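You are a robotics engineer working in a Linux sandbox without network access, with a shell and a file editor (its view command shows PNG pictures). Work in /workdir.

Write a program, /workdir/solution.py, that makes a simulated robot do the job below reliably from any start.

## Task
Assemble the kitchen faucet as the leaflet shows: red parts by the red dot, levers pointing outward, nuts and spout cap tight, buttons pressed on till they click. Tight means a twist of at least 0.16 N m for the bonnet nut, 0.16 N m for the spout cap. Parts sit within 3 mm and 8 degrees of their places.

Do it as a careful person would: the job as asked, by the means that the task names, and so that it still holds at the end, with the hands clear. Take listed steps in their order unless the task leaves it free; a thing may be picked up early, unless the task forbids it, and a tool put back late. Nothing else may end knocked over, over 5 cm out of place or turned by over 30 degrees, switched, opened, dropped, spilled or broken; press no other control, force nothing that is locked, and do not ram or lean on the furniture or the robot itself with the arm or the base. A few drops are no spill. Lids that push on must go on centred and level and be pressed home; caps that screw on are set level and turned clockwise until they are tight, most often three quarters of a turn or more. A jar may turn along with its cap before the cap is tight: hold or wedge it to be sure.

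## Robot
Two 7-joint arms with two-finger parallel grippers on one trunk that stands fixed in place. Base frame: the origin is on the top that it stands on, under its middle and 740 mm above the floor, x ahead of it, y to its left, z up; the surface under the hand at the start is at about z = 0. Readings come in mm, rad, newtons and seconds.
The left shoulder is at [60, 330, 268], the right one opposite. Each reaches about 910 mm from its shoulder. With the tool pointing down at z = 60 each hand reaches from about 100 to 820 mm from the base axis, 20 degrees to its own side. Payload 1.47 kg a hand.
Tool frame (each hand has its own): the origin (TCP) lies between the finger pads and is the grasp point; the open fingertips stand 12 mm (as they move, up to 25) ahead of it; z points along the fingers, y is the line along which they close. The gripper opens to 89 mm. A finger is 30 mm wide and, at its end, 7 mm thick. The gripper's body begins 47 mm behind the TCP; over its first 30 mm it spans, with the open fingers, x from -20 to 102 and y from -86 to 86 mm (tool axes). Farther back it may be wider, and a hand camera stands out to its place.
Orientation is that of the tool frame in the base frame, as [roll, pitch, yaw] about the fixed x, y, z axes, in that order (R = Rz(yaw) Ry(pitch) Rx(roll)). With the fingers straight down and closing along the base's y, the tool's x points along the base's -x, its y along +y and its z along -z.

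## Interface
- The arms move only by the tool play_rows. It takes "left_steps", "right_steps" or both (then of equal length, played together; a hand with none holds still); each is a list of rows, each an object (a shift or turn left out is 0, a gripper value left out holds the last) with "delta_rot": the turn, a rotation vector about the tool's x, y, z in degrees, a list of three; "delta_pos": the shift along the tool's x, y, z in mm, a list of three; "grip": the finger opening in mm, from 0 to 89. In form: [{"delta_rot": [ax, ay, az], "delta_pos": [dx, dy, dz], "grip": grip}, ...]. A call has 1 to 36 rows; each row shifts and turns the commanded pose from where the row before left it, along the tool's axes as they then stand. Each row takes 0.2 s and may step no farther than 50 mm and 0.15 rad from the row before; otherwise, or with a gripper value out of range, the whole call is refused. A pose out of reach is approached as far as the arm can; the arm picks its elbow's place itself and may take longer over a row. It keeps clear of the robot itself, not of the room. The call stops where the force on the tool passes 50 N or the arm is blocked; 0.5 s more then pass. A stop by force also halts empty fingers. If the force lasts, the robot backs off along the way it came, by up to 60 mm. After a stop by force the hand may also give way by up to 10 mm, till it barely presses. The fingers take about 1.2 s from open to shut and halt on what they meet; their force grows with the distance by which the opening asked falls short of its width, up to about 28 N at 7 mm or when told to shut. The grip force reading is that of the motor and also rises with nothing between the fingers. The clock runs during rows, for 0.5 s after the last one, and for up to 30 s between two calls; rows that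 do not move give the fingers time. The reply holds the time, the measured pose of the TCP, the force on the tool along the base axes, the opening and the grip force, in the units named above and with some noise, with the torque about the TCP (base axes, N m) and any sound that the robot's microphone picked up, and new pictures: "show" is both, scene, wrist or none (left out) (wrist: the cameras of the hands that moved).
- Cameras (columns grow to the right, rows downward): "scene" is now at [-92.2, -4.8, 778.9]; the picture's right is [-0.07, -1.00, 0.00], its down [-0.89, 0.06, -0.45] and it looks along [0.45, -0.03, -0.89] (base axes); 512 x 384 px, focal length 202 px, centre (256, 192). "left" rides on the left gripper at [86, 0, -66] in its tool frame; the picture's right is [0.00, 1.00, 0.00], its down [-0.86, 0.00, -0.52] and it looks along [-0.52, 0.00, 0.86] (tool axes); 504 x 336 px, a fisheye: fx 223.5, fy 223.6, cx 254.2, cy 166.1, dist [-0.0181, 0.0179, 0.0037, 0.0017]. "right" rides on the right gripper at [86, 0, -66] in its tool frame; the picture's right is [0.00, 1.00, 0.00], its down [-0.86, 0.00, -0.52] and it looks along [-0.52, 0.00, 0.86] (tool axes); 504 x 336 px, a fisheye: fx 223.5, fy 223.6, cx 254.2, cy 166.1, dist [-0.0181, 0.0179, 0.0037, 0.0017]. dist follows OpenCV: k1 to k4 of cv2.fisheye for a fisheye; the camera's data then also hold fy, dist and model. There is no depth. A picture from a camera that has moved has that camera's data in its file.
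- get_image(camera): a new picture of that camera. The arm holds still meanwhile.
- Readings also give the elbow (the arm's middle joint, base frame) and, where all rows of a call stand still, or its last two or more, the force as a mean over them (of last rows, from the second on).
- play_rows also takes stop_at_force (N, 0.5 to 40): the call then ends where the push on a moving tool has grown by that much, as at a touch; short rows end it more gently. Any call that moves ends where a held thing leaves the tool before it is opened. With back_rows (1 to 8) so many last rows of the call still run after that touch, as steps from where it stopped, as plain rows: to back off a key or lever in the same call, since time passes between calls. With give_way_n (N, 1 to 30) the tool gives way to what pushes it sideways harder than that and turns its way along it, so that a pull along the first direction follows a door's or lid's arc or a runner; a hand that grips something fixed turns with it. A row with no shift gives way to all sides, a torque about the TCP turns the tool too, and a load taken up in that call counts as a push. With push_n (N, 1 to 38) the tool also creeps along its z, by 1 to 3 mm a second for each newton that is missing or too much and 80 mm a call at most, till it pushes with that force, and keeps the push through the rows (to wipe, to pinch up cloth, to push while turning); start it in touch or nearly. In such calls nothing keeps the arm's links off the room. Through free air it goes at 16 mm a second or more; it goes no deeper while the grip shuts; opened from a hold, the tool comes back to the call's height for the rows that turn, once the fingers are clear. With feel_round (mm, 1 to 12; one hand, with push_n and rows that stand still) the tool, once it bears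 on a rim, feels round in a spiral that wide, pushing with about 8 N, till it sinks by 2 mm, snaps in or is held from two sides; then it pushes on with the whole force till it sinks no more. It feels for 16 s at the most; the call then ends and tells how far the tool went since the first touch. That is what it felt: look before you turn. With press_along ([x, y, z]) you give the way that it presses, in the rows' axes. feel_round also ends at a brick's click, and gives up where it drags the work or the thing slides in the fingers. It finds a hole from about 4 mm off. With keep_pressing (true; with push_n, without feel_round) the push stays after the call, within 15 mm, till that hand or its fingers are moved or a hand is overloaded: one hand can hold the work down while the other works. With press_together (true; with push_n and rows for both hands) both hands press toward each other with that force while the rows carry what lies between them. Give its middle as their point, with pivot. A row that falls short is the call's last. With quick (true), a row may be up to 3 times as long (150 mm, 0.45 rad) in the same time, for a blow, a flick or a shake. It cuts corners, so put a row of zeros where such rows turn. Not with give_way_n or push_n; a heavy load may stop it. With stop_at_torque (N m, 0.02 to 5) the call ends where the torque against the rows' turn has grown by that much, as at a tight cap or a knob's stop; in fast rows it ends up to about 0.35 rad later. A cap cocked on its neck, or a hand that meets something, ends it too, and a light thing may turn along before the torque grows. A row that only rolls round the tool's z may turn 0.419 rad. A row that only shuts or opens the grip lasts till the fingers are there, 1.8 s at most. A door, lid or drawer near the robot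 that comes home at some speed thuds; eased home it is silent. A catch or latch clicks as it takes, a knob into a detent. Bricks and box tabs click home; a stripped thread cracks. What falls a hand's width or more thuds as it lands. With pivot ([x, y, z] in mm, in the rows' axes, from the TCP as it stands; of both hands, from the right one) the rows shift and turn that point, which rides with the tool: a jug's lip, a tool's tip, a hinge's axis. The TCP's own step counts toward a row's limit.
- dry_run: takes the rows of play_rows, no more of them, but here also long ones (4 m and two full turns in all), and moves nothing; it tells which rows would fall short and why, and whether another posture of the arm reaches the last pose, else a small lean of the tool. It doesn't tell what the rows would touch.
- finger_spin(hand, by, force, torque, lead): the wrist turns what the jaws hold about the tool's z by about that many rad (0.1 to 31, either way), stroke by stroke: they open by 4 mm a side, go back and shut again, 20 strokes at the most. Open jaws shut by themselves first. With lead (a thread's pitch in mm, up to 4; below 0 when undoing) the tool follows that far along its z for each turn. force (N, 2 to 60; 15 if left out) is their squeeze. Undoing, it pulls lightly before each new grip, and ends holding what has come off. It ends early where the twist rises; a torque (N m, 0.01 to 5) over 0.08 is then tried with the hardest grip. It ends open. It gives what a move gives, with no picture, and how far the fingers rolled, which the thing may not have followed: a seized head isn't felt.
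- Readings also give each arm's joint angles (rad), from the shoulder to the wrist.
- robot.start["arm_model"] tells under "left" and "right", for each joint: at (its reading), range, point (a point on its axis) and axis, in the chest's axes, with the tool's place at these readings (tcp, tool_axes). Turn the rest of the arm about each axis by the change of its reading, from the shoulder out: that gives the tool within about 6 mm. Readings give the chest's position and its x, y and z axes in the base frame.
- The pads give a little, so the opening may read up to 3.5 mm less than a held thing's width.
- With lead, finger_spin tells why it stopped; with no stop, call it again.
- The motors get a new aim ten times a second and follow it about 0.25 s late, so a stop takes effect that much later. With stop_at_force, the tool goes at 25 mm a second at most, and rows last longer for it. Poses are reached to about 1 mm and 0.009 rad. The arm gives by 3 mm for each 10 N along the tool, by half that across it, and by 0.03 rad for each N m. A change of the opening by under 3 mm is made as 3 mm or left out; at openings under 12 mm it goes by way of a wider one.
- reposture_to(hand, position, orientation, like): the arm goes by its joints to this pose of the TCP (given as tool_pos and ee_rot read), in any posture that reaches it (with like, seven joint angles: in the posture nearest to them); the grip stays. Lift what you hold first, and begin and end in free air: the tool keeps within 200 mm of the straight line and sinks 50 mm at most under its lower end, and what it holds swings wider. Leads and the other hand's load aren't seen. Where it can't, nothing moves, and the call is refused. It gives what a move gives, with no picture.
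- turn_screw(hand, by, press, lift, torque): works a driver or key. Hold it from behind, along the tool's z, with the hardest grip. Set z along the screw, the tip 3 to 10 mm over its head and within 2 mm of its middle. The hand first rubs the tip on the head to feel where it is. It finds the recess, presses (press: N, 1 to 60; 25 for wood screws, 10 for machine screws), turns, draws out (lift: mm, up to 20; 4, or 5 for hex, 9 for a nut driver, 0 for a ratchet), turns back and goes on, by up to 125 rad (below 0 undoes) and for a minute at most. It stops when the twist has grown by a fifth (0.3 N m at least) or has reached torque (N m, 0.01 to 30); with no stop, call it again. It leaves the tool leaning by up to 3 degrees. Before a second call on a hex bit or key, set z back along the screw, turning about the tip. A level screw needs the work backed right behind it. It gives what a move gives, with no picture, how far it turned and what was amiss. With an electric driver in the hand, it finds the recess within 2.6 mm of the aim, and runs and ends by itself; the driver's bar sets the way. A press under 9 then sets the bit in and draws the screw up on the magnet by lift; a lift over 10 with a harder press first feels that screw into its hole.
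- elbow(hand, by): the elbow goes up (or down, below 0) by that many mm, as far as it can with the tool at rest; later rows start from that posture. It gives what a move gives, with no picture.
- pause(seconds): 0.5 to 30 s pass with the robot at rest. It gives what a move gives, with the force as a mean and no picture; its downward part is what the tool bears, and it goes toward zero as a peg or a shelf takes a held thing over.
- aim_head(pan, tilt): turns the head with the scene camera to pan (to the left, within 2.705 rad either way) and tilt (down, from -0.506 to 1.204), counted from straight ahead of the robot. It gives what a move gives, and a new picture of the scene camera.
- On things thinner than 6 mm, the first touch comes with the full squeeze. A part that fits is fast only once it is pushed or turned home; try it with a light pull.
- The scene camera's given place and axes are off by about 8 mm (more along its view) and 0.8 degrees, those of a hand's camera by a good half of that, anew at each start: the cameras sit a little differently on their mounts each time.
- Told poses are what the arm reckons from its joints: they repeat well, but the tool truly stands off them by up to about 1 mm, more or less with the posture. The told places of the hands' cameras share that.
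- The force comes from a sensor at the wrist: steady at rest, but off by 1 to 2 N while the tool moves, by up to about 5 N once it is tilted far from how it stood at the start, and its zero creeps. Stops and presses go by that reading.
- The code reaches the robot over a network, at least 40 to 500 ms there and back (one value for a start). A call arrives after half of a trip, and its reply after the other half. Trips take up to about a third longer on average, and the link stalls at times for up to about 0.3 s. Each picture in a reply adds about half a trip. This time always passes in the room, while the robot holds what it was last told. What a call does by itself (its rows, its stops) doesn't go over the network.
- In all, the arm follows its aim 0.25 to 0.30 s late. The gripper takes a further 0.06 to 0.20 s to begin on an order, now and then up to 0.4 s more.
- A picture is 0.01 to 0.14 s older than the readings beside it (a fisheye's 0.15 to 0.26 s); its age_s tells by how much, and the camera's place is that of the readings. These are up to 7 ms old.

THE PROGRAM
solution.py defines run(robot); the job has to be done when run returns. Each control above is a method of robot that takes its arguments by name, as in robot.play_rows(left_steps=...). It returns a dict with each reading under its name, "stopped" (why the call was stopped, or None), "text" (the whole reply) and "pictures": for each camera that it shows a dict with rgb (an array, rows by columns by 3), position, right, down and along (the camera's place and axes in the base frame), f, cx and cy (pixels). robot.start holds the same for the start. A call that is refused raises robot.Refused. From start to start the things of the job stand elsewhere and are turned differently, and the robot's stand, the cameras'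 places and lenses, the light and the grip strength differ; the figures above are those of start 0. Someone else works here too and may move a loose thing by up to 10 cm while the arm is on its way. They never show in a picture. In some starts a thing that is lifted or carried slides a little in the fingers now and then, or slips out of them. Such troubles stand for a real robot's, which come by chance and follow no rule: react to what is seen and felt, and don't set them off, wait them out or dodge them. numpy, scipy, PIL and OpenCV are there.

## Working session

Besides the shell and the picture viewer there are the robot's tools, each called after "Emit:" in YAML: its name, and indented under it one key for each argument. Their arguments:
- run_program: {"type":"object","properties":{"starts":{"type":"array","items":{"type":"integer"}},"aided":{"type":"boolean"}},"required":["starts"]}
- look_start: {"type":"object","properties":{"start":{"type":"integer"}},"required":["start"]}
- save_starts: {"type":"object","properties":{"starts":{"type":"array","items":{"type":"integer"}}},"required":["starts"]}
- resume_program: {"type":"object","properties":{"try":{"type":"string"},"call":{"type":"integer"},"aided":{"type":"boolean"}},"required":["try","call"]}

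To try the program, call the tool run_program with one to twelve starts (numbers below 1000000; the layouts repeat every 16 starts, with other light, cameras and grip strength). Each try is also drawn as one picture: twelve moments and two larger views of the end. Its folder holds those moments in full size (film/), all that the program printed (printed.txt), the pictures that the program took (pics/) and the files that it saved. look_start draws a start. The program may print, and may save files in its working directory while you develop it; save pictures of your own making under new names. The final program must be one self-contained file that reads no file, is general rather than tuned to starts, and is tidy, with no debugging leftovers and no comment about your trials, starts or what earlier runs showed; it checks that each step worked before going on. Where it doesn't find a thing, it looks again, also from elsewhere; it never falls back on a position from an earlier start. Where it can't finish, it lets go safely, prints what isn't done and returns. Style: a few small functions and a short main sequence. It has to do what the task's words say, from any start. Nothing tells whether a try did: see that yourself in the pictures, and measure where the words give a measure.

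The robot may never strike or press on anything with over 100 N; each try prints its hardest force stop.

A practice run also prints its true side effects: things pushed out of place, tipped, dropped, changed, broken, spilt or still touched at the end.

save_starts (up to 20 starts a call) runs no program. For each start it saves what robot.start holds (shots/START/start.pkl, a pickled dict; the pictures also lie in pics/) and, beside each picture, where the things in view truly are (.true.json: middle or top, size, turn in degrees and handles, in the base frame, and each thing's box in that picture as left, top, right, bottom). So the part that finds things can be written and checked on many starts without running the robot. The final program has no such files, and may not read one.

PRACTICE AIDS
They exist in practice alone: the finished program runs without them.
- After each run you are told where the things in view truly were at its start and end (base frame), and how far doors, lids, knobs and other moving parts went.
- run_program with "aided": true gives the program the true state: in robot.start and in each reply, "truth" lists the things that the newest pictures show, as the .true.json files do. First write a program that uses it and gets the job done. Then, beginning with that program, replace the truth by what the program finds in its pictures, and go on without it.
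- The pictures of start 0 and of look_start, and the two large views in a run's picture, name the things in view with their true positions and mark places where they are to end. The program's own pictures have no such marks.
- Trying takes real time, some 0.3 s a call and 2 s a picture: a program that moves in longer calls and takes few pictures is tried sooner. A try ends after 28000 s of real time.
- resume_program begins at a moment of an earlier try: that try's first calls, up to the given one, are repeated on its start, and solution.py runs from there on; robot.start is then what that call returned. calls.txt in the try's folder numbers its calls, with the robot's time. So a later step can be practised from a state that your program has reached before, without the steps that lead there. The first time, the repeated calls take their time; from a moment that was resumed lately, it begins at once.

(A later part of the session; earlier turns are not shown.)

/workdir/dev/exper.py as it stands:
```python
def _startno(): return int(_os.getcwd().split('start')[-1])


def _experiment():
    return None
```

```bash
cd /workdir/dev; cat p6_*.py
```

```text
# ---------------------------------------------------------------- the bench: what stands where

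LOOKOUTS = (330, -55), (480, -30), (300, -5), (440, 5), (480, 35), (320, 35), (350, 62)
TABLE = (-20, -720), (720, 720)
FLOORS = 0, 13, 46.4, 62.3


class Thing:
    """Something on the table, with the views that it was found in."""

    def __init__(self, shape, pose, kind=None, views=()):
        self.shape, self.pose, self.kind, self.views = shape, pose, kind, list(views)

    @property
    def middle(self):
        return place_of(self.pose, self.shape.middle)

    @property
    def points(self):
        return apply(self.pose, self.shape.points)

    @property
    def faces(self):
        return apply(self.pose, self.shape.faces)


class Bench:
    """The arms and all that is known about the table.

    todo: the steps still to be done.
    unsure: the parts that have been handled since they were last seen.
    hints: faint sightings of parts that are missing.
    tried, failures: the grasps that have been tried in the present step, and where they have left the parts.
    """

    def __init__(self, robot):
        self.robot, self.arms = robot, (Arm(robot, 'right'), Arm(robot, 'left'))
        self.trunk, self.faucet, self.red_side = Thing(TRUNK, np.eye(4)), None, 0
        self.fixtures, self.parts, self.fitted, self.views, self.surveys = [], [], {}, [], 0
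        self.todo, self.unsure, self.hints, self.tried, self.failures = list(STEPS), [], [], [], []

    def things(self, *but):
        return [t for t in (self.trunk, self.faucet, *self.fixtures, *self.parts) if t and t not in but]

    def points(self, *but):
        return np.concatenate([t.points for t in self.things(*but)])

    def faces(self, near, *but):
        """The triangles of the things that may hide what lies at a point."""
        return [t.faces for t in self.things(*but) if norm(t.points[:, :2] - near[:2], axis=1).min() < 150]

    def seat(self, kind, side=0):
        """Where a part belongs, in the faucet's frame."""
        side *= self.red_side
        return shift(0, side * SOCKET_Y, kind.seated) @ turn(z={SPOUT: 180, LEVER: 90 * side}.get(kind, 0))

    def add(self, step, pose):
        """Makes a fitted part, at that pose in the faucet's frame, a piece of the faucet."""
        self.fitted[step], self.faucet.shape = pose, FAUCET
        for (kind, _), T in self.fitted.items():
            self.faucet.shape = self.faucet.shape.joined(kind.shape, T)

    def missing(self):
        """A kind for each part that is still needed and has not been found."""
        kinds = [kind for kind, _ in self.todo]
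        for part in self.parts:
            kinds.remove(part.kind)
        return kinds

    def travel(self, arm, goal, opening=None):
        """Takes the hand to the goal with the other arm out of the way; tells whether there was a way."""
        def plan():
            return route(arm, goal, arm.boxes(max(arm.gap, opening or 0)), self.points())

        self.clear_way_for(arm)
        way = plan() or self.unwind(arm) and plan()
        if way and not (arm.play(way, grip=opening) and arm.miss(goal) < 15):
            raise Trouble(f'the {arm.side} arm did not get there: {arm.reply["stopped"]}')
        return bool(way)

    def retreat(self, arm, bearing, height):
        """Takes the hand up to a place high above everything, as far as its posture allows."""
        goal = arm.unpolar(bearing, 370, height, 0, 0, 180)
        if arm.miss(goal) > 30:
            up = shift(z=np.clip(height - arm.pose[2, 3], 0, 150)) @ arm.pose
            arm.play(route(arm, goal, arm.boxes(arm.gap), self.points()) or line(arm.pose, up) + arm.arc(up, goal))
        return goal

    def unwind(self, arm):
        """Gives an arm a fresh posture if its joints have wound themselves up; tells whether they had."""
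        wound = max(abs(arm.joints[[2, 4]])) > 35
        if wound:
            arm.reposture(self.retreat(arm, 0, 380))
        return wound

    def clear_way_for(self, arm):
        self.park(self.arms[arm is self.arms[0]])

    def park(self, arm):
        self.retreat(arm, 85 * arm.outward, 340)

    def overlook(self, arm, bearing, radius, height, yaw=0):
        """Takes a picture straight down from a place given about the shoulder; tells whether the hand got there."""
        eye = arm.base @ turn(z=bearing) @ shift(radius, 0, height) @ turn(z=180 + yaw)
        there = self.travel(arm, eye @ turn(y=20) @ DOWN @ shift(*-MOUNT[:3, 3]), opening=89)
        if there:
            self.views.append(arm.look())
        return there

    def survey(self):
        """Pictures of the whole table, from other places each time."""
        self.views, aside = [], (0, -1, 1)[self.surveys % 3]
        self.surveys += 1
        for arm, (radius, bearing) in product(self.arms, LOOKOUTS):
            self.overlook(arm, -arm.outward * (bearing + 12 * aside), radius, 350, 35 * aside)

    def peek(self, arm, point, height, roll):
        """Takes a picture with the hand over a point; tells whether it could get there."""
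        bearing, radius = arm.polar(shift(*point))[:2]
        T = arm.unpolar(bearing, np.clip(radius, 240, 650), height, 0, 0, roll)
        there = arm.strain(T) < np.inf and clearance(T, hand_boxes(89), self.points()) > 20 and self.travel(arm, T, 89)
        if there:
            self.views.append(arm.look())
        return there

    def look_around(self, point):
        """Pictures of one place from close by: from above and from three sides."""
        self.views, spot = [], shift(*point)
        arms = sorted(self.arms, key=lambda arm: abs(arm.polar(spot)[1] - 400))
        any(self.overlook(arm, arm.polar(spot)[0], np.clip(arm.polar(spot)[1], 260, 560), 290) for arm in arms)
        for roll in 70, 180, 290:
            any(self.peek(arm, point, height, roll) for arm in arms for height in (130, 175, 220))

    def rate(self, thing):
        """The merit and the tint of a thing in its views."""
        others = self.faces(thing.middle, thing)
        return np.array([judge(thing.shape, thing.pose, thing.views, others) for judge in (merit, tint)])

    def evidence(self, thing):
        """How much in its views speaks for a thing; one that stands upright is a little more likely."""
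        points = marks(thing.shape, thing.pose, thing.views, self.faces(thing.middle, thing))
        return (points - 0.25).sum() * (1.07 if lean_of(thing.pose[:3, 2]) < 5 else 1) / max(len(thing.views), 3)

    def matched(self, thing):
        """The pose near its present one in which a thing fits its views best; if it lies, also turned by quarters."""
        shape, T, middle, views = thing.shape, thing.pose, thing.middle, thing.views
        others = self.faces(middle, thing)
        if thing.kind is SPOUT:
            return refine(shape, T, views, [3, 3, 3, 6, 6, 4], others=others)
        if T[2, 3] < 1 and lean_of(T[:3, 2]) < 1:
            return refine(shape, T, views, [3, 3, 0, 0, 0, 3], others=others)
        poses = [shift(*middle) @ turn(z=yaw) @ shift(*-middle) @ T for yaw in range(0, 360, 90 if abs(T[2, 2]) < 0.9 else 360)]
        poses = [seek(shape, T, views, [2, 2, 1.5, 4, 4, 6], others=others) for T in poses]
        return max(poses, key=lambda T: (marks(shape, T, views, others) - 0.25).sum())

    def sightings(self, shape, peaks, least, tries, kind=None, seat=None):
        """The things of that shape that the views bear out at some of the peaks, the best first."""
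        taken, bearers, checked = cKDTree(self.points(*self.fixtures)), cKDTree(self.points()), []
        for _, T in sorted(peaks, key=lambda peak: -peak[0]):
            points, middle = apply(T, shape.points[::5]), place_of(T, shape.middle)
            foot = points[:, 2].min()
            borne = foot < 5 or bearers.query(points[points[:, 2] < foot + 5])[0].min() < 7
            free = np.mean(taken.query(points[points[:, 2] > foot + 5])[0] < 4) < 0.2
            seated = seat is not None and norm(T[:2, 3] - seat[:2, 3]) < 4 and foot > seat[2, 3] - 1
            if (borne and free or seated) and sum(norm(middle[:2] - t.middle[:2]) < 20 for t in checked) < 6:
                thing = Thing(shape, T, kind, nearest_views(self.views, middle, 5))
                if tint(shape, T, thing.views[:3]) > 0.6 * least[1]:
                    thing.pose = self.matched(thing)
                    checked.append(thing)
            if len(checked) == tries:
                break
        return sorted((thing for thing in checked if all(self.rate(thing) > least)), key=self.evidence, reverse=True)

    def find_faucet(self):
        """Finds the faucet, and by it how the cameras truly sit on the hands."""
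        for _, T in Overhead(self.views, *TABLE).peaks(FAUCET, [turn(z=yaw) for yaw in range(-90, 90, 3)], 1):
            T = calibrate(self.views, T)
            if merit(FAUCET, T, nearest_views(self.views, T[:3, 3], 5)) > 0.45:
                self.faucet = Thing(FAUCET, T)
                return
        raise Trouble('the faucet is not to be seen')

    def study_faucet(self):
        """Looks at the faucet closely with each hand: to calibrate the cameras finely, and to find the red dot."""
        for arm, (roll, y) in product(self.arms[::-1], ((60, 50), (140, -50), (220, 50), (300, -50))):
            self.peek(arm, place_of(self.faucet.pose, [0, y, 0]), 175, roll)
        pose = calibrate(self.views, self.faucet.pose)

        def redness(guess):
            dot = place_of(pose @ turn(z=guess[0]), np.multiply(DOT, [1, guess[1], 1]))
            rgb = np.array([sample(v.rgb, v.project(np.eye(4), dot[None]))[0] for v in nearest_views(self.views, dot, 5)])
            return np.median(rgb[:, 0] / (rgb[:, 1] + 10))

        yaw, self.red_side = max(product((0, 180), (1, -1)), key=redness)
        self.faucet.pose = pose @ turn(z=yaw)

    def find_fixtures(self):
        self.fixtures = []
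        overhead = Overhead(self.views, *TABLE, blind=[self.faucet.faces, self.trunk.faces])
        for shape in LEAFLET, RACK, STAND:
            peaks = overhead.peaks(shape, [turn(z=yaw) for yaw in range(-44, 45, 2)])
            self.fixtures += self.sightings(shape, peaks, (0.4, 0.3), tries=5)[:1]

    def find_parts(self, wanted):
        """Brings the list of parts up to date with a survey; if the wanted kind is not upright, looks for it from close by."""
        for part in list(self.parts):
            part.views = nearest_views(self.views, part.middle, 5)
            if self.rate(part)[0] < 0.75 * part.kind.least[0]:
                self.parts.remove(part)
        overhead = Overhead(self.views, *TABLE, blind=[t.faces for t in self.things(*self.parts) if t.shape not in (RACK, STAND)])
        for kind in sorted(self.missing(), key=lambda kind: (kind in CARTRIDGES.values(), kind is CAP, -kind.least[0])):
            rests = kind.rests(kind.upright, (0, 10) if kind is SPOUT else (0,))
            peaks = [peak for turns in rests for peak in overhead.peaks(kind.shape, turns)]
            self.parts += self.sightings(kind.shape, peaks, kind.least, 6 + 2 * len(rests), kind)[:1]
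        if wanted in self.missing():
            any(self.search_near(wanted, point) for point in self.leads(wanted))

    def search(self, kind, groups, low, high, seat=None):
        """Even faint sightings of a part in a patch of the table, however it lies; each group of views is searched."""
        rests = kind.rests(kind.upright + kind.fallen, FLOORS) + kind.rests([np.eye(4)], np.arange(kind.seated, kind.gate, 10))
        found = []
        for views in groups:
            overhead = Overhead(views, low, high, blind=[t.faces for t in self.things() if t.shape in (TRUNK, LEAFLET)])
            peaks = [peak for turns in rests for peak in overhead.peaks(kind.shape, turns, 15)]
            found += self.sightings(kind.shape, peaks, np.multiply(kind.least, (0.45, 0.8)), 18, kind, seat)
        return sorted(found, key=self.evidence, reverse=True)

    def leads(self, kind):
        """The likeliest few places of a part that the survey does not show clearly."""
        places = []
        for thing in self.search(kind, [self.views], *TABLE):
            if all(norm(thing.middle - place) > 90 for place in places):
                places.append(thing.middle)
        return places[:3]

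    def likeliest(self, things):
        """Of things sorted by their evidence, the first one or a rival that comes close and shows more crisply."""
        ties = [thing for thing in things[1:6] if self.evidence(thing) > 0.88 * self.evidence(things[0])]
        return max(things[:1] + ties, key=lambda t: sum(crispness(t.shape, t.pose, v, self.faces(t.middle)) for v in t.views))

    def search_near(self, kind, point, seat=None):
        """Looks for a part around a point; tells whether it clearly is there. What has often misled is not clear."""
        self.look_around(point)
        found = self.search(kind, [self.views[:1], self.views], point[:2] - 160, point[:2] + 160, seat)
        self.hints += found[:1]
        clear = [thing for thing in found if sum(norm(thing.middle - place) < 8 for place in self.failures) < 3]
        if clear and self.rate(clear[0])[0] > 0.8 * kind.least[0]:
            self.parts.append(self.likeliest(clear))
            return True
        return False

    def locate(self, kind, seat):
        """The loose part of that kind that is nearest to the seat; first looks for whatever has got lost."""
        def of_kind(things):
            return [thing for thing in things if thing.kind is kind]

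        self.hints, lost = [], False
        while self.unsure:
            part = self.unsure[-1]
            self.parts = [other for other in self.parts if other is not part]
            self.failures.append(part.middle)
            lost |= not self.search_near(part.kind, part.middle, seat if part.kind is kind else None)
            self.unsure.pop()
        for attempt in range(3):
            if lost and not attempt or not of_kind(self.parts):
                self.survey()
                self.find_fixtures()
                self.find_parts(kind)
            if not of_kind(self.parts):
                self.parts += sorted(of_kind(self.hints), key=self.evidence)[-1:]
        if not of_kind(self.parts):
            raise Hopeless(f'no {kind.name} is to be seen')
        return min(of_kind(self.parts), key=lambda part: norm(part.middle - seat[:3, 3]))
```

```bash
cd /workdir/dev; cat p7_*.py
```

```text
# ---------------------------------------------------------------- taking a part

Grasp = namedtuple('Grasp', 'arm handle square grip opening')  # grip: the tool's pose in the part's frame


def seatings(kind, seat):
    """The poses in which a part of that kind sits right."""
    return [seat @ turn(z=yaw) for yaw in range(0, 360, kind.period or 15)]


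def repeats(earlier, arm, tool, within=40):
    """How many of the earlier tool poses, each with its arm, are much like this one."""
    return sum(a is arm and norm(T[:2, 3] - tool[:2, 3]) < within and norm(untwist(inv(T) @ tool)[3:]) < 17 for a, T in earlier)


def effort(bench, part, seat, grasp):
    """What it costs to come at the part from that side, and to go on to the seat or to stand it up."""
    arm, kind, tool = grasp.arm, part.kind, part.pose @ grasp.grip
    cost = arm.strain(tool) + 10 * repeats(bench.tried, arm, tool) + 2 * sum(a is arm for a, _ in bench.tried)
    if grasp.square:
        return cost + min(20, *(arm.strain(T @ grasp.grip) for T in seatings(kind, seat)[::1 if kind.period else 3]))
    return cost + 25 + min(kind.handles.index(grasp.handle), 3) + lean_of(-(kind.rest @ grasp.grip)[:3, 2]) / 5


def grips(kind, grasp):
    """The grasp's grip, shifted so that the pads get hold of the handle in various ways; each with a cost."""
    (low, high), width = grasp.handle.band, grasp.handle.width
    x, _, z = apply(inv(grasp.grip) @ grasp.handle.at, np.linspace([0, 0, low], [0, 0, high], 10)).T
    for aside, depth in product(np.arange(-18, 19, 1.5), z.max() + np.array([0] if grasp.square else range(-6, 9, 2))):
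        contact = (high - low) * np.clip(np.minimum(13 - abs(x + aside), depth + 2 - z) / 4, 0, 1).mean()
        grip = grasp.grip @ shift(-aside, 0, depth - fingertip(width))
        if contact >= 3:
            drop = np.clip(1.5 - lowest(kind.rest @ grip, hand_boxes(width)), 0, 10)
            yield abs(aside) / (2 if grasp.square else 6) + max(0, 7 - contact) + drop, grip


def room_for(part, grip, width, points):
    """The room that the fingers have on their way in, and the best opening for it."""
    tool, found = part.pose @ grip, [(0, 0)]
    for opening in width + 9, min(width + 18, 89):
        boxes = hand_boxes(opening)
        boxes[:, 0, 2] -= 60
        if lowest(tool, boxes) < 1 or clearance(grip, boxes, part.shape.points, 1) < 0.2:
            continue
        room = clearance(tool, boxes, points, (opening - width) / 2)
        if room < 1.5:
            break
        found.append((clearance(shift(z=20) @ tool, boxes, points, room), opening))
    return max(found)


def worked_out(bench, part, grasp):
    """The best grip of that direction for which there is room, as (cost, grasp); the cost is infinite if there is none."""
    width, points, best = grasp.handle.width, bench.points(part), (np.inf, None)
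    points = points[norm(points - place_of(part.pose @ grasp.grip, [0, 0, -140]), axis=1) < 240]
    for cost, grip in sorted(grips(part.kind, grasp), key=lambda f: f[0]):
        if cost < best[0] and lowest(part.pose @ grip, hand_boxes(width)) > 1:
            room, opening = room_for(part, grip, width, points)
            cost += 1.5 * max(0, 7 - room)
            if room > 1.5 and cost < best[0] and clearance(grip, hand_boxes(width + 4), part.shape.points, 1) > 0.2:
                best = cost, grasp._replace(grip=grip, opening=opening)
    if best[1]:
        eye = (hover(part.pose @ best[1].grip, width) @ MOUNT)[:3, 3]
        faces = np.concatenate([part.faces[:0], *bench.faces(part.middle, part)])
        return best[0] + 8 * hidden(eye, part.points[::20], faces).mean(), best[1]
    return best


def grasps(bench, part, seat):
    """The ways to take the part, the best first. A square one holds it as it can be fitted."""
    queue = []
    for handle in part.kind.handles:
        for yaw, lean, arm in product(handle.yaws, range(-180, 180, 10), bench.arms):
            grip = handle.at @ shift(z=np.mean(handle.band)) @ turn(z=yaw) @ turn(y=lean) @ DOWN
            if (part.pose @ grip)[2, 2] < -0.45:
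                grasp = Grasp(arm, handle, lean == 0 and handle is part.kind.handles[0], grip, None)
                heappush(queue, (effort(bench, part, seat, grasp), len(queue), grasp))
    while queue and queue[0][0] < np.inf:
        cost, index, grasp = heappop(queue)
        if grasp.opening:
            yield grasp
        else:
            more, grasp = worked_out(bench, part, grasp)
            heappush(queue, (cost + more, index, grasp))


def approach(bench, part, seat):
    """Brings an open hand over the part; returns the grasp that it is set for."""
    refused = []
    for grasp in grasps(bench, part, seat):
        arm, tool = grasp.arm, part.pose @ grasp.grip
        over = hover(tool, grasp.handle.width)
        if len(refused) == 40:
            break
        if not repeats(refused, arm, tool):
            bench.clear_way_for(arm)
            if arm.miss(over) > 60:
                bench.unwind(arm)
            if arm.reaches(arm.arc(arm.pose, shift(z=80) @ over) + [over, tool]) and bench.travel(arm, over, grasp.opening):
                bench.tried.append((arm, tool))
                return grasp
            refused.append((arm, tool))
    raise Trouble(f'no way to take the {part.kind.name}')


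def sight(bench, arm, part):
    """Looks at the part from close by, and corrects its pose; tells whether it was about where it was thought to be."""
    kind, T, view, others = part.kind, part.pose, arm.look(), bench.faces(part.middle, part)
    tilted = kind is SPOUT or lean_of(T[:3, 2]) > 10
    if tilted:
        part.views = [view] + part.views[:4]
        T = bench.matched(part)
    T = seek(kind.shape, T, [view], [3, 3, 0, 0, 0, 2 if tilted else 4 * (kind.period in (60, 360))], others=others)
    if kind.period == 180 and not tilted:
        yaws = np.arange(0, 180, 10)
        wave = [merit(kind.shape, T @ turn(z=yaw), [view], others) for yaw in yaws] @ np.exp(4j * np.radians(yaws))
        T = T @ turn(z=np.angle(wave, deg=True) / 4)
    if merit(kind.shape, T, [view], others) < 0.55 * kind.least[0] or tint(kind.shape, T, [view], others) < 0.7 * kind.least[1]:
        raise Trouble(f'the {kind.name} is not where it was')
    change, part.pose = untwist(inv(part.pose) @ T), T
    return norm(change[:3]) < 5 and norm(change[3:]) < 10


def close_on(arm, kind, width, square=True):
    """Shuts the fingers; where they catch a part with flats by its corners, tries again a little further round."""
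    start, way = arm.pose, np.sign(arm.polar(arm.pose)[5] - 180)
    arm.squeeze(width)
    for angle in (22, -22, 45) if square and kind.period in (60, 180) else ():
        if width + 1 < arm.gap < width * 1.15 + 4:
            arm.grip(width + 14)
            arm.move(start @ turn(z=way * angle))
            arm.squeeze(width)
    if abs(arm.gap - width + 1) > (2.8 if square else 5):
        raise Trouble(f'the fingers have no proper hold on the {kind.name}')


def take(bench, part, seat):
    """Shuts a hand on the part; returns the grasp."""
    bench.unsure.append(part)
    for _ in range(3):
        grasp = approach(bench, part, seat)
        if sight(bench, grasp.arm, part):
            break
        bench.tried.pop()
    arm, tool = grasp.arm, part.pose @ grasp.grip
    arm.move(hover(tool, grasp.handle.width) @ shift(z=12))
    for _ in range(3):
        if arm.miss(tool) > 1.5:
            arm.move(tool, 5, stop_at_force=8)
    if arm.miss(tool) > 3:
        raise Trouble(f'the fingers did not get round the {part.kind.name}')
    off = (inv(arm.pose) @ tool)[:3, 3]
    close_on(arm, part.kind, grasp.handle.width, grasp.square)
    bench.parts.remove(part)
    arm.load, arm.held, arm.held_gap = part, shift(off[0], 0, off[2]) @ inv(grasp.grip), arm.gap
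    return grasp


def check_hold(arm, view):
    """Corrects the held part's pose in the tool frame by a picture; it may have slid."""
    shape, T, yaw = arm.load.shape, view.tool @ arm.held, 1.5 * (arm.load.kind is LEVER)
    pinch = view.tool @ shift(z=fingertip(arm.gap) - 5)
    steady = refine(shape, T, [view], [0.8, 0.2, 0.2, 0, 0.5, yaw], pinch, reaches=(2.5, 2, 1.5))
    slid = seek(shape, T, [view], [5, 0, 5, 0, 6, yaw], pinch)
    doubt = 0.05 + 0.01 * norm(slid[:3, 3] - steady[:3, 3])
    arm.held = inv(view.tool) @ (slid if merit(shape, slid, [view]) > max(merit(shape, steady, [view]), 0.33) + doubt else steady)


def lift(arm):
    """Raises the part that the hand has shut on, and sees how it is held."""
    up = shift(z=20) @ arm.pose
    arm.play(line(arm.pose, up, 15) + line(up, up @ shift(z=-25), 15))
    view, shape = arm.look(), arm.load.shape
    if arm.load.kind.period == 180:
        arm.held = max((arm.held, arm.held @ turn(z=90)), key=lambda T: merit(shape, view.tool @ T, [view]))
    check_hold(arm, view)


def set_down_poses(arm):
    """Tool poses that stand the held part on the table at the origin, or come near to that; each with a cost."""
    upright = arm.load.kind.rest @ inv(arm.held)
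    hinge = unit(np.cross(upright[:3, 2], [0, 0, -1]))
    for tilt in np.arange(0, lean_of(-upright[:3, 2]) + 1, 8):
        tool = resting(arm.load.shape, turn(*hinge * tilt) @ arm.load.kind.rest) @ inv(arm.held)
        drop = max(0, 1.5 - min(lowest(tool, hand_boxes(gap)) for gap in (arm.gap, arm.gap + 14)))
        if drop < 12 and lean_of(-tool[:3, 2]) < 62:
            yield tilt / 2 + drop, shift(z=drop) @ tool


def free_spots(bench, arm):
    """Tool poses that set the held part down within easy reach and clear of the finished faucet, the best first."""
    faucet, points, found = bench.faucet.pose, bench.points(), []
    around = cKDTree(np.concatenate([points, apply(faucet @ bench.seat(SPOUT), SPOUT.shape.points)])[:, :2])
    for cost, tool in islice(set_down_poses(arm), 3):
        for radius, bearing, yaw in product((280, 350, 420, 490), range(-60, 61, 10), range(0, 360, 30)):
            T = arm.base @ turn(z=bearing) @ shift(radius) @ turn(z=yaw) @ tool
            part = apply(T @ arm.held, arm.load.shape.points[::30])[:, :2]
            room, away = around.query(part)[0].min(), abs(part - faucet[:2, 3]).max(0)
            if room > 40 and all(away < (260, 520)):
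                found.append((cost + arm.strain(T) + max(0, 90 - room) / 4 + norm(away) / 100 + arm.miss(T) / 150, T))
    boxes = arm.boxes(arm.gap + 14)
    return (T for cost, T in sorted(found, key=lambda f: f[0]) if cost < np.inf and clearance(T, boxes, points) > 25)


def put_down(bench, arm):
    """Lowers the held part onto a free spot, or else where the hand is."""
    refused = []
    for T in free_spots(bench, arm):
        if not repeats(refused, arm, T, 150):
            if len(refused) == 25 or bench.travel(arm, shift(z=40) @ T):
                break
            refused.append((arm, T))
    hand = min(lowest(arm.pose, hand_boxes(gap)) for gap in (arm.gap, arm.gap + 14))
    arm.move(shift(z=-min(arm.load.points[:, 2].min() + 2, hand - 1.5)) @ arm.pose, 3, stop_at_force=5)


def let_go(bench):
    """Empties the hands, and draws them back from a part that they were at."""
    for arm in bench.arms:
        if arm.load:
            put_down(bench, arm)
        if arm.load or bench.unsure and arm.pose[2, 3] < 200:
            arm.release()
            arm.move(hover(arm.pose, arm.gap), 15)


def obstacle(bench, part, seat):
    """A loose part that has to be moved first, because it hems the part in or the spout would stand over it."""
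    def best(thing):
        return next(grasps(bench, thing, seat), None)

    others = sorted((p for p in bench.parts if p is not part), key=lambda p: norm(p.middle - part.middle))
    if not best(part):
        others = [p for p in others if norm(p.middle - part.middle) < 150]
    elif part.kind is SPOUT:
        pose, part.pose = part.pose, seat
        others = [p for p in others if norm(p.middle - part.middle) < 250 and not getattr(best(p), 'square', False)]
        part.pose = pose
    else:
        return None
    return next(filter(best, others), None)
```

```bash
cd /workdir/dev; cat p8_*.py; cat suffix.py hooks.py
```

```text
# ---------------------------------------------------------------- fitting a part

TWISTS = 0.25, 0.25, 0.21, 0.18
PITCH, THREAD = 1.6, 4.3
DROOP, DRAG, PLAY = 4.0, 2.5, 4.0
ATTEMPTS = 12


def sits(part, seat):
    off = inv(seat) @ part.pose
    return (norm(off[:2, 3]) < 3 and -THREAD - 3 < off[2, 3] < 2.5 and lean_of(off[:3, 2]) < 10
            and (part.kind.period != 360 or abs(heading(off[:, 0])) < 10))


def faucet_in(bench, views, others=()):
    """The faucet's pose as these very views show it."""
    return refine(bench.faucet.shape, bench.faucet.pose, views, [1.5, 1.5, 0.7, 0, 0, 0.2], others=others)


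def aim(bench, arm, seat):
    """Lines the held part up over its seat by sight; returns the tool's pose at the seat."""
    kind = arm.load.kind
    for _ in range(4):
        view = arm.look()
        check_hold(arm, view)
        goal = faucet_in(bench, [view], [arm.load.faces]) @ seat @ inv(arm.held)
        over = shift(z=kind.clear - kind.seated) @ goal
        error = untwist(inv(arm.pose) @ over)
        if norm(error[:2]) < 0.6 and norm(error[3:]) < 1:
            break
        arm.move(over)
    return goal


def lower(arm, goal):
    """Lets the part down onto its seat, feeling for the way in where it catches; tells whether it got there."""
    kind = arm.load.kind
    short = 4.5 * (kind is RING)
    gate, end = shift(z=kind.gate - kind.seated + 4) @ goal, shift(z=short or -2.5) @ goal
    if arm.move(gate, 5, stop_at_force=6):
        arm.move(end, 2.5, stop_at_force=6)
    for _ in range(2):
        if arm.pose[2, 3] - goal[2, 3] > short + 2.2:
            arm.play([arm.pose] * 3, push_n=8, feel_round=4)
    return arm.pose[2, 3] - goal[2, 3] <= short + 2.2


def insert(bench, arm, seat):
    """Carries the held part to the faucet and sets it in its seat."""
    kind, points = arm.load.kind, bench.points(bench.faucet)

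    def tool(T):
        return bench.faucet.pose @ T @ inv(arm.held)

    def cost(T):
        return arm.strain(tool(T)) + abs(arm.polar(tool(T))[5] - 290) / 5 * (kind in (NUT, CAP))

    for seat in sorted(seatings(kind, seat), key=cost):
        if (cost(seat) < np.inf and clearance(tool(seat), hand_boxes(kind.width + 14), points) > 8
                and bench.travel(arm, shift(z=kind.clear - kind.seated) @ tool(seat))):
            break
    else:
        raise Trouble(f'no way to bring the {kind.name} to its seat')
    for _ in range(3):
        goal = aim(bench, arm, seat)
        if lower(arm, goal):
            return
        arm.move(shift(z=kind.clear - kind.seated + goal[2, 3] - arm.pose[2, 3]) @ arm.pose, 10)
    raise Trouble(f'the {kind.name} does not go in')


def plumb(arm, axis, height):
    """The tool pointing straight down along a vertical axis, and turned about it as it is now."""
    return shift(*axis[:2], height) @ turn(z=heading(-arm.pose[:3, 0])) @ DOWN


def roll(arm, angle, lead=0.0, **options):
    """Turns the hand about its own axis, clockwise from above, following a thread of that lead."""
    count = int(abs(angle) / 23.5) + 1
    step = shift(z=lead * angle / 360 / count) @ turn(z=angle / count)
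    return arm.play([arm.pose @ np.linalg.matrix_power(step, i + 1) for i in range(count)], **options)


def press(arm, top, opening, force):
    """Presses on a part's top with the fingertips; returns how far above that point they came to rest."""
    touch = plumb(arm, top, top[2] + fingertip(opening))
    arm.move(shift(z=9) @ touch)
    arm.grip(opening)
    arm.move(shift(z=-3 - 0.35 * force) @ touch, 1, stop_at_force=force)
    height = arm.pose[2, 3] - touch[2, 3]
    arm.move(shift(z=9) @ touch)
    return height


def screw(arm, kind, top):
    """Runs the nut or cap down its thread in long strokes, tightens it, and feels that it has come right down."""
    def regrip(angle):
        arm.release()
        roll(arm, angle)
        arm.move(plumb(arm, top, arm.pose[2, 3]))
        close_on(arm, kind, kind.width)

    if norm(arm.pose[:2, 3] - top[:2]) > 2 or lean_of(-arm.pose[:3, 2]) > 2:
        regrip(0)
    left = 990
    while left > 0:
        stroke = min(left, arm.polar(arm.pose)[5] - 45)
        left = left - stroke if roll(arm, stroke, PITCH, stop_at_torque=0.1) else 0
        regrip(-60 * ((315 - arm.polar(arm.pose)[5]) // 60))
    for torque in TWISTS:
        arm.call('finger_spin', hand=arm.side, by=4.0, force=60, torque=torque, lead=PITCH)
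        if 'rose to the torque' in (arm.reply['stopped'] or ''):
            break
    else:
        raise Trouble(f'the {kind.name} does not get tight')
    if abs(press(arm, top, 20 * (kind is NUT), 4)) > 2.5:
        raise Trouble(f'the {kind.name} has not come down its thread')


def click(arm, kind, top):
    """Lets the button go and presses it home."""
    arm.release()
    for force in 30, 40, 40:
        press(arm, top, 0, force)
        if arm.snapped:
            return
    raise Trouble(f'the {kind.name} does not click')


def inspect(bench, arm, kind, seat):
    """Lets go, rises, and makes sure by sight that the part is in its seat; returns its pose on the faucet."""
    arm.release()
    arm.move(shift(z=max(30, kind.clear + 30 - arm.pose[2, 3])) @ arm.pose, 15)
    arm.grip(70)
    views, droop = [arm.look()], DROOP * (kind.period == 360)
    for again in False, True:
        if again:
            bench.look_around(place_of(bench.faucet.pose, seat[:3, 3]))
            views += bench.views
        faucet = faucet_in(bench, views)
        others, spread = [apply(faucet, bench.faucet.shape.faces)], [0.4, 0.4, 0.7, 0, droop / 2, {60: 15, 360: 3}.get(kind.period, 0)]
        T = seek(kind.shape, faucet @ seat @ turn(y=droop), views, spread, faucet @ seat, others)
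        if merit(kind.shape, T, views, others) > 0.3:
            return inv(faucet) @ T
    raise Trouble(f'the {kind.name} is not in its seat')


def swivel_spout(bench):
    """Sets the spout a little short of straight, as the cap will drag it on; the fingers close loosely on its nose."""
    pose = bench.seat(SPOUT) @ turn(z=DRAG) @ turn(y=DROOP)
    tools = [bench.faucet.pose @ shift(*place_of(pose, [150, PLAY, 90])) @ turn(z=DRAG + yaw) @ DOWN for yaw in (0, 180)]
    for arm, tool in sorted(product(bench.arms, tools), key=lambda pair: pair[0].strain(pair[1])):
        if bench.travel(arm, shift(z=40) @ tool, opening=80):
            if arm.move(tool, 5, stop_at_force=8):
                arm.grip(25)
                arm.grip(60)
                bench.add((SPOUT, 0), pose)
            arm.move(shift(z=40) @ tool)
            break
    return True


def fit(bench):
    """One try at the next step; tells whether it is done. A part that cannot be fitted as it is held stays in the hand."""
    kind, seat = bench.todo[0][0], bench.seat(*bench.todo[0])
    place = bench.faucet.pose @ seat
    part = bench.locate(kind, place)
    grasp = take(bench, obstacle(bench, part, place) or part, place)
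    arm, ready = grasp.arm, grasp.square and grasp.arm.load is part
    if not (ready and sits(part, place)):
        lift(arm)
        if not ready or lean_of(-arm.held[:3, 2]) > 10:
            return False
        insert(bench, arm, seat)
    seat = shift(z=-THREAD if kind in (NUT, CAP) else -(kind in BUTTONS.values())) @ seat
    top = np.r_[part.pose[:2, 3], seat[2, 3] + kind.shape.points[:, 2].max()]
    if kind in (NUT, CAP):
        screw(arm, kind, top)
    if kind in BUTTONS.values():
        click(arm, kind, top)
    bench.add(bench.todo[0], inspect(bench, arm, kind, seat))
    bench.unsure.remove(part)
    return True


# ---------------------------------------------------------------- the job


def explore(bench):
    bench.survey()
    bench.find_faucet()
    bench.find_fixtures()
    bench.study_faucet()
    bench.find_parts(SPOUT)
    return True


def withdraw(bench):
    for arm in bench.arms:
        bench.park(arm)
    return True


def persist(bench, action):
    """Tries an action, with empty hands each time, until it works out; tells whether it did."""
    bench.tried, bench.failures = [], []
    for arm in bench.arms:
        arm.snapped = False
    for _ in range(ATTEMPTS):
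        try:
            let_go(bench)
            if action(bench):
                return True
        except Hopeless as trouble:
            print(trouble)
            break
        except (Trouble, bench.robot.Refused) as trouble:
            print(trouble)
    return False


def assemble(bench):
    while bench.todo and persist(bench, fit):
        kind, _ = bench.todo.pop(0)
        print('fitted:', kind.name)
        if kind is SPOUT:
            persist(bench, swivel_spout)
        if kind is CAP:
            bench.add((SPOUT, 0), bench.seat(SPOUT))  # the cap has drawn the spout level


def run(robot):
    bench = Bench(robot)
    if persist(bench, explore):
        assemble(bench)
    persist(bench, withdraw)
    if bench.todo:
        print('not done:', ', '.join(kind.name for kind, _ in bench.todo))


# ======================================================================== dev harness
import pickle as _pk, time as _tm, sys as _sys, traceback as _tb, os as _os, resource as _rs
np.set_printoptions(precision=1, suppress=True, linewidth=220)
_LOG = None
_TAP = None


def log(*a):
    if _LOG:
        _LOG.write(" ".join(map(str, a)) + "\n"); _LOG.flush()


class _Tap:
    def __init__(s, robot):
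        s.r, s.start, s.Refused, s.n, s.last, s.truth = robot, robot.start, robot.Refused, 0, robot.start, {}
        s.rec = open('rec.pkl', 'wb')
        s.keep('start', {}, robot.start)

    def keep(s, name, kw, rep):
        r = dict(rep)
        r['pictures'] = {k: {**p, 'rgb': cv2.imencode('.png', p['rgb'])[1]} for k, p in rep.get('pictures', {}).items() if k != 'scene' or s.n}
        _pk.dump((name, kw, r), s.rec); s.rec.flush()

    def __getattr__(s, name):
        def call(**kw):
            f, names = _sys._getframe(1), []
            while f:
                if f.f_code.co_name not in ('call', 'play', '<genexpr>', 'wrapped', 'run', '_run', '<module>', '<listcomp>', '<lambda>', '_tagged_look', '_resume', 'assemble') and 'solution' in f.f_code.co_filename + 'solution' * (f.f_globals is globals()): names.append(f.f_code.co_name)
                f = f.f_back
            try:
                rep = getattr(s.r, name)(**kw)
            except s.Refused as e:
                log('REFUSED', name, e); _pk.dump((name, kw, str(e)), s.rec); raise
            s.n += 1
            s.keep(name, kw, rep)
            side = kw.get('hand') or ('left' if 'left_steps' in kw else 'right')
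            opts = {k: v for k, v in kw.items() if 'steps' not in k and k != 'hand'}
            where = '>'.join(names[:3][::-1])
            if name == 'dry_run':
                if 'every row is in reach' not in rep['text']: log(f'   #{s.n} dry {side[0]} {where}: {rep["text"][:260]!r}')
                return rep
            s.last = rep
            if side + '_tool_pos' not in rep:
                log(f'#{s.n} {name} {opts}'); return rep
            extra = [l for l in rep['text'].split('\n') if not l.startswith(('left_', 'right_', 'time_s', 'chest', 'head pan', 'left joints', 'right joints')) and l.strip()]
            rows = kw.get(side + '_steps', [])
            e = rep[side + '_ee_rot']
            log(f'#{s.n} t={rep["time_s"]:.0f} {side[0].upper()} {where} {name if name != "play_rows" else len(rows)} {opts or ""} p={np.array(rep[side + "_tool_pos"])} yaw={np.degrees(e[2]):.0f} '
                f'F={np.array(rep[side + "_ft_force"])} Tz={rep[side + "_torque"][2]} g={rep[side + "_finger_gap"]}', ' | '.join(extra)[:330])
            return rep
        return call


def _truth(name, near):
    name = {'red': 'hot', 'blue': 'cold'}.get(name.split()[0], '') + ' ' + name.split()[-1]
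    T = [t for t in _TAP.last.get('truth', []) if all(w in t['name'] for w in name.split())]
    if not T:
        return ''
    t = min(T, key=lambda t: norm(np.array(t['centre']) - near))
    return f'truth {t["centre"]} yaw {t.get("yaw")} tilt {t.get("tilt")} err {near - t["centre"]}'


def _say(kind, T):
    m = place_of(T, kind.shape.middle)
    return f'{kind.name} at {m} yaw {heading(T[:3, 0]):.0f} lean {lean_of(T[:3, 2]):.0f} ' + _truth(kind.name, m)


def _wrap(owner, name, after=None, before=None):
    space = globals() if owner is None else None
    if (space is not None and name not in space) or (space is None and not hasattr(owner, name)):
        return
    f = space[name] if space is not None else getattr(owner, name)

    def wrapped(*a, **k):
        t = _tm.process_time()
        if before: before(*a, **k)
        r = f(*a, **k)
        try:
            log(f'  = {name} [{_tm.process_time() - t:.1f}s]', after(r, *a, **k) if after else '')
        except Exception as e:
            log('  = ', name, 'log failed', repr(e))
        return r
    if space is not None: space[name] = wrapped
    else: setattr(owner, name, wrapped)


exec(open('/workdir/dev/state.py').read())
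exec(open('/workdir/dev/hooks.py').read())
exec(open('/workdir/dev/exper.py').read())
_run = run


def run(robot):
    global _LOG, _TAP
    _LOG = open('log.txt', 'w')
    _TAP = _Tap(robot)
    try:
        if robot.start['time_s'] > 1:
            _resume(_TAP)
        else:
            (_experiment() or _run)(_TAP)
    except Exception:
        log(_tb.format_exc()); print(_tb.format_exc()[-900:])
    print('cpu', round(_tm.process_time()), 'mem', _rs.getrusage(0).ru_maxrss // 1024, 'calls', _TAP.n)
def _parts(b): return ''.join('\n      ' + _say(p.kind, p.pose) for p in b.parts)
_wrap(Bench, 'find_faucet', lambda r, b: f'{untwist(b.faucet.pose)}')
_wrap(Bench, 'study_faucet', lambda r, b: f'{untwist(b.faucet.pose)} red {b.red_side} mounts {[untwist(a.mount) for a in b.arms]}')
_wrap(Bench, 'find_fixtures', lambda r, b: f'{[untwist(f.pose)[[0, 1, 5]] for f in b.fixtures]}')
_wrap(Bench, 'find_parts', lambda r, b, w: f'missing {[k.name for k in b.missing()]}' + _parts(b))
_wrap(Bench, 'search', lambda r, b, kind, groups, lo, hi, seat=None: f'{kind.name} {lo} {hi} views {len(b.views)}' + ''.join(f'\n      {b.evidence(t):.0f} {np.round(b.rate(t), 2).tolist()} ' + _say(kind, t.pose) for t in r[:4]))
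_wrap(None, 'obstacle', lambda r, b, p, s: r and _say(r.kind, r.pose))
_wrap(None, 'approach', lambda r, b, p, s: f'{r.arm.side} square {r.square} handle {p.kind.handles.index(r.handle)} open {r.opening} polar {r.arm.polar(p.pose @ r.grip)} part in tool {inv(r.grip)[:3, 3]} lean {lean_of(-r.grip[:3, 2]):.0f}')
_wrap(None, 'sight', lambda r, b, arm, p: _say(p.kind, p.pose) + f' merit {merit(p.shape, p.pose, [arm.view], b.faces(p.middle, p)):.2f}')
_held = []
_wrap(None, 'check_hold', lambda r, arm, view: f'held {arm.held[:3, 3]} lean {lean_of(-arm.held[:3, 2]):.1f} moved {untwist(inv(_held.pop()) @ arm.held)} merit {merit(arm.load.shape, view.tool @ arm.held, [view]):.2f} ' + _say(arm.load.kind, view.tool @ arm.held), before=lambda arm, view: _held.append(arm.held))
_wrap(None, 'aim', lambda r, b, arm, seat: f'goal {r[:3, 3]} part {place_of(r @ arm.held, np.zeros(3))}')
_wrap(None, 'lower', lambda r, arm, goal: f'{r} above goal {arm.pose[:3, 3] - goal[:3, 3]}')
_wrap(None, 'press', lambda r, arm, top, o, f: f'height {r:.1f}')
_wrap(None, 'put_down', lambda r, b, arm: f'{_say(arm.load.kind, arm.load.pose)} foot {arm.load.points[:, 2].min():.1f} polar {arm.polar(arm.pose)}')
def _insp(r, b, arm, kind, seat):
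    F = faucet_in(b, [arm.view])
    return f'off seat {untwist(inv(seat) @ r)} merit {merit(kind.shape, F @ r, [arm.view], [apply(F, b.faucet.shape.faces)]):.2f} ' + _say(kind, b.faucet.pose @ r) + (' SPOUT ' + _truth('swivel spout', np.zeros(3)) if kind is CAP else '')
_wrap(None, 'inspect', _insp)
def _spout(b, arm, tag):
    arm.look(); log('   ', tag, [(t['name'], t['centre'], t['yaw'], t['tilt']) for t in _TAP.last.get('truth', []) if 'spout' in t['name']])
_wrap(None, 'swivel_spout', lambda r, b: _spout(b, min(b.arms, key=lambda a: a.pose[2, 3]), 'swivelled'))
_wrap(Bench, 'unwind', lambda r, b, arm: f'{r} {arm.side}')
_wrap(None, 'fit', before=lambda b: (log('======== FIT', b.todo[0][0].name, 'after call', _TAP.n), _dump(b)))
_look = Arm.look
def _tagged_look(arm, *a, **k):
    v = _look(arm, *a, **k); v.source = (_os.getcwd(), _TAP.n); return v
Arm.look = _tagged_look
_print = print
def print(*a):
    log('!!' if not str(a[0]).startswith('fitted') else '>>', *a)
    if not str(a[0]).startswith('fitted'): _print(f'#{_TAP.n}', *a)
```

```bash
cd /workdir; cat dev/lg dev/sm; dev/lg 026 2 260 | awk '/FIT red button/{f=1} f' | grep -v "dry " | head -90
```

```text
#!/bin/bash
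# usage: lg run start [grep -v pattern]
cat /workdir/runs/$1_start$2/log.txt | grep -v -E "survey>|>park|study_faucet>" | cut -c1-${3:-230}
#!/bin/bash
# usage: sm run start from-pattern to-pattern [width]
awk "/$3/{f=1} /$4/{if(f)exit} f" /workdir/runs/$1_start$2/log.txt | awk '/= search/{print; c=0; next} /^      /{if(c++<1)print; next} {print}' | grep -E "^(  =|      |!!|====|>>)|squeeze" | grep -v -E "unwind|find_fix|= fit |obstacle.*None|= aim" | sed -E 's/ \[[0-9.]+s\]//; s/ +/ /g' | cut -c1-${5:-200}
======== FIT red button after call 540
  = obstacle [0.3s] None
  = unwind [0.0s] False right
#543 t=1322 R take>approach>travel 19  p=[ 205.5 -297.7   76. ] yaw=15 F=[0.  0.7 0.3] Tz=0.03 g=38.9 
  = approach [0.3s] right square False handle 0 open 39 polar [ 11.6 110.7  30.6  -2.4  39.9 183.4] part in tool [13.3  0.  28.8] lean 40
#544 t=1323 R take>sight>look 1 {'show': 'wrist'} p=[ 205.5 -297.7   75.9] yaw=15 F=[0.1 0.7 0.3] Tz=0.02 g=38.9 
  = sight [0.1s] red button at [ 159.7 -311.2    6.5] yaw -0 lean 0 truth [161.0, -310.0, 6.0] yaw -57.0 tilt 0 err [-1.3 -1.2  0.5] merit 0.79
#545 t=1324 R fit>take>move 1  p=[ 197.1 -301.4   66.4] yaw=15 F=[ 0.4  0.7 -0.2] Tz=0.01 g=38.9 
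#546 t=1327 R fit>take>move 10 {'stop_at_force': 8} p=[ 168.3 -307.5   31.5] yaw=15 F=[0.3 0.8 0.1] Tz=0.01 g=38.9 
#547 t=1329 R close_on>squeeze>grip 1  p=[ 168.4 -307.5   31.6] yaw=15 F=[0.4 0.7 0.3] Tz=0.01 g=20.8 
#548 t=1330 R persist>fit>lift 4  p=[ 168.7 -307.4   43.1] yaw=15 F=[ 0.2  0.7 -0.1] Tz=0.02 g=20.8 right hand out of reach, approached as far as the arm can: row 2 (row 2: the arm would meet the robot's body; short by 9.0 mm and 0.0 rad)
#549 t=1331 R fit>lift>look 1 {'show': 'wrist'} p=[ 168.7 -307.4   43. ] yaw=15 F=[0.4 0.6 0. ] Tz=0.02 g=20.8 
  = check_hold [0.1s] held [13.7  0.  29.6] lean 40.0 moved [ 0.1  0.  -0.1 -0.   0.  -0. ] merit 0.70 red button at [ 159.7 -310.2   17.9] yaw 0 lean 0 truth [160.0, -309.0, 18.0] yaw -58.0 tilt 0 err [-0.3 -1.2 -0.1]
  = fit [0.7s] 
  = unwind [0.0s] False right
  = unwind [0.0s] False right
  = unwind [0.0s] False right
  = unwind [0.0s] False right
  = unwind [0.0s] False right
  = unwind [0.0s] False right
  = unwind [0.0s] False right
  = unwind [0.0s] False right
  = unwind [0.0s] False right
  = unwind [0.0s] False right
  = unwind [0.0s] False right
  = unwind [0.0s] False right
  = unwind [0.0s] False right
  = unwind [0.0s] False right
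  = unwind [0.0s] False right
  = unwind [0.0s] False right
  = unwind [0.0s] False right
  = unwind [0.0s] False right
  = unwind [0.0s] False right
  = unwind [0.0s] False right
  = unwind [0.0s] False right
  = unwind [0.0s] False right
  = unwind [0.0s] False right
  = unwind [0.0s] False right
  = unwind [0.0s] False right
#625 t=1363 R let_go>put_down>move 5 {'stop_at_force': 5} p=[ 168.5 -307.5   31.5] yaw=15 F=[0.4 1.  0.5] Tz=0.06 g=20.8 stopped in row 5 (right hand): the force on the tool changed by as much as was asked; the commanded pose now lies on the row's line, as far
  = put_down [1.5s] red button at [ 159.5 -310.3    6.4] yaw -0 lean 0 truth [161.0, -310.0, 6.0] yaw -58.0 tilt 0 err [-1.5 -0.3  0.4] foot -0.1 polar [ 11.5 109.9  31.4  -2.6  39.8 183.4]
#626 t=1364 R let_go>release>grip 1  p=[ 168.5 -307.5   31.4] yaw=15 F=[0.4 1.  0.1] Tz=0.06 g=35.7 
#627 t=1366 R persist>let_go>move 4  p=[ 204.1 -297.6   76.4] yaw=15 F=[0.6 1.  0.2] Tz=0.03 g=35.7 
======== FIT red button after call 627
  = unwind [0.0s] False left
#634 t=1383 R look_around>overlook>travel 26  p=[ 258.8 -289.7  197.7] yaw=11 F=[ 0.5  0.2 -0.2] Tz=-0.04 g=88.8 
#635 t=1384 R look_around>overlook>look 1 {'show': 'wrist'} p=[ 258.8 -290.   198. ] yaw=11 F=[ 0.5  0.2 -0.4] Tz=-0.04 g=88.8 
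#637 t=1390 R look_around>peek>travel 22  p=[ 294.8 -283.   129.8] yaw=-98 F=[ 0.4  0.9 -0.1] Tz=-0.02 g=88.8 
#638 t=1391 R look_around>peek>look 1 {'show': 'wrist'} p=[ 294.9 -282.9  129.9] yaw=-99 F=[ 0.3  0.4 -0.3] Tz=-0.03 g=88.8 
#640 t=1396 R look_around>peek>travel 18  p=[ 297.4 -283.2  130. ] yaw=11 F=[ 0.3  0.3 -0.2] Tz=-0.03 g=88.8 
#641 t=1397 R look_around>peek>look 1 {'show': 'wrist'} p=[ 297.4 -283.2  130. ] yaw=11 F=[ 0.3  0.4 -0.2] Tz=-0.03 g=88.8 
#643 t=1402 R look_around>peek>travel 18  p=[ 295.7 -283.2  129.6] yaw=121 F=[ 0.2  0.4 -0.4] Tz=-0.04 g=88.8 
#644 t=1403 R look_around>peek>look 1 {'show': 'wrist'} p=[ 295.7 -283.2  129.6] yaw=121 F=[ 0.3  0.4 -0.4] Tz=-0.04 g=88.8 
  = search [11.5s] red button [  -0.5 -470.3] [ 319.5 -150.3] views 4
      56 [0.86, 0.99] red button at [ 160.3 -309.8    6.5] yaw -0 lean 0 truth [161.0, -310.0, 6.0] yaw -58.0 tilt 0 err [-0.7  0.2  0.5]
      56 [0.86, 0.99] red button at [ 160.3 -309.8    6.5] yaw -0 lean 0 truth [161.0, -310.0, 6.0] yaw -58.0 tilt 0 err [-0.7  0.2  0.5]
      48 [0.68, 0.99] red button at [ 160.5 -309.8    5. ] yaw 4 lean 179 truth [161.0, -310.0, 6.0] yaw -58.0 tilt 0 err [-0.5  0.2 -1. ]
      47 [0.67, 0.99] red button at [ 160.3 -309.8    4.8] yaw -2 lean 177 truth [161.0, -310.0, 6.0] yaw -58.0 tilt 0 err [-0.7  0.2 -1.2]
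  = obstacle [0.2s] None
  = unwind [0.0s] False right
#647 t=1423 R take>approach>travel 25  p=[ 194.5 -309.2   83.8] yaw=0 F=[0.3 0.7 0.2] Tz=-0.01 g=38.9 
  = approach [0.3s] right square False handle 0 open 39 polar [ 11.  106.1  31.3   5.7  29.5 169. ] part in tool [12.3  0.  29. ] lean 30
#648 t=1424 R take>sight>look 1 {'show': 'wrist'} p=[ 194.6 -309.3   84. ] yaw=0 F=[0.2 0.7 0.3] Tz=0.0 g=38.9 
  = sight [0.1s] red button at [ 159.3 -310.1    6.5] yaw -0 lean 0 truth [161.0, -310.0, 6.0] yaw -58.0 tilt 0 err [-1.7 -0.1  0.5] merit 0.81
#649 t=1425 R fit>take>move 1  p=[ 187.7 -310.3   73. ] yaw=0 F=[0.2 0.3 0. ] Tz=-0.02 g=38.9 
#650 t=1428 R fit>take>move 10 {'stop_at_force': 8} p=[ 163.3 -309.8   31.3] yaw=-0 F=[ 0.2  0.9 -0.1] Tz=0.03 g=38.9 
#651 t=1430 R close_on>squeeze>grip 1  p=[ 164.4 -310.1   31.5] yaw=-0 F=[0.3 0.9 0.1] Tz=0.02 g=20.4 
#652 t=1431 R persist>fit>lift 4  p=[ 163.9 -310.4   36.2] yaw=-0 F=[ 0.2  0.9 -0.3] Tz=0.01 g=20.4 right hand out of reach, approached as far as the arm can: row 1 (row 1: the arm would meet the robot's body; short by 5.0 mm and 0.0 rad)
#653 t=1432 R fit>lift>look 1 {'show': 'wrist'} p=[ 164.  -310.4   36.2] yaw=-0 F=[ 0.4  0.7 -0.3] Tz=0.0 g=20.4 
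  = check_hold [0.1s] held [12.8  0.  28.9] lean 30.0 moved [-0.1 -0.   0.   0.   0.  -0. ] merit 0.58 red button at [ 160.1 -310.8   11. ] yaw -0 lean 0 truth [160.0, -310.0, 11.0] yaw -57.0 tilt 0 err [ 0.1 -0.8  0. ]
  = fit [12.5s] 
  = unwind [0.0s] False right
  = unwind [0.0s] False right
  = unwind [0.0s] False right
  = unwind [0.0s] False right
  = unwind [0.0s] False right
  = unwind [0.0s] False right
  = unwind [0.0s] False right
  = unwind [0.0s] False right
  = unwind [0.0s] False right
  = unwind [0.0s] False right
  = unwind [0.0s] False right
  = unwind [0.0s] False right
  = unwind [0.0s] False right
  = unwind [0.0s] False right
  = unwind [0.0s] False right
  = unwind [0.0s] False right
  = unwind [0.0s] False right
  = unwind [0.0s] False right
  = unwind [0.0s] False right
```

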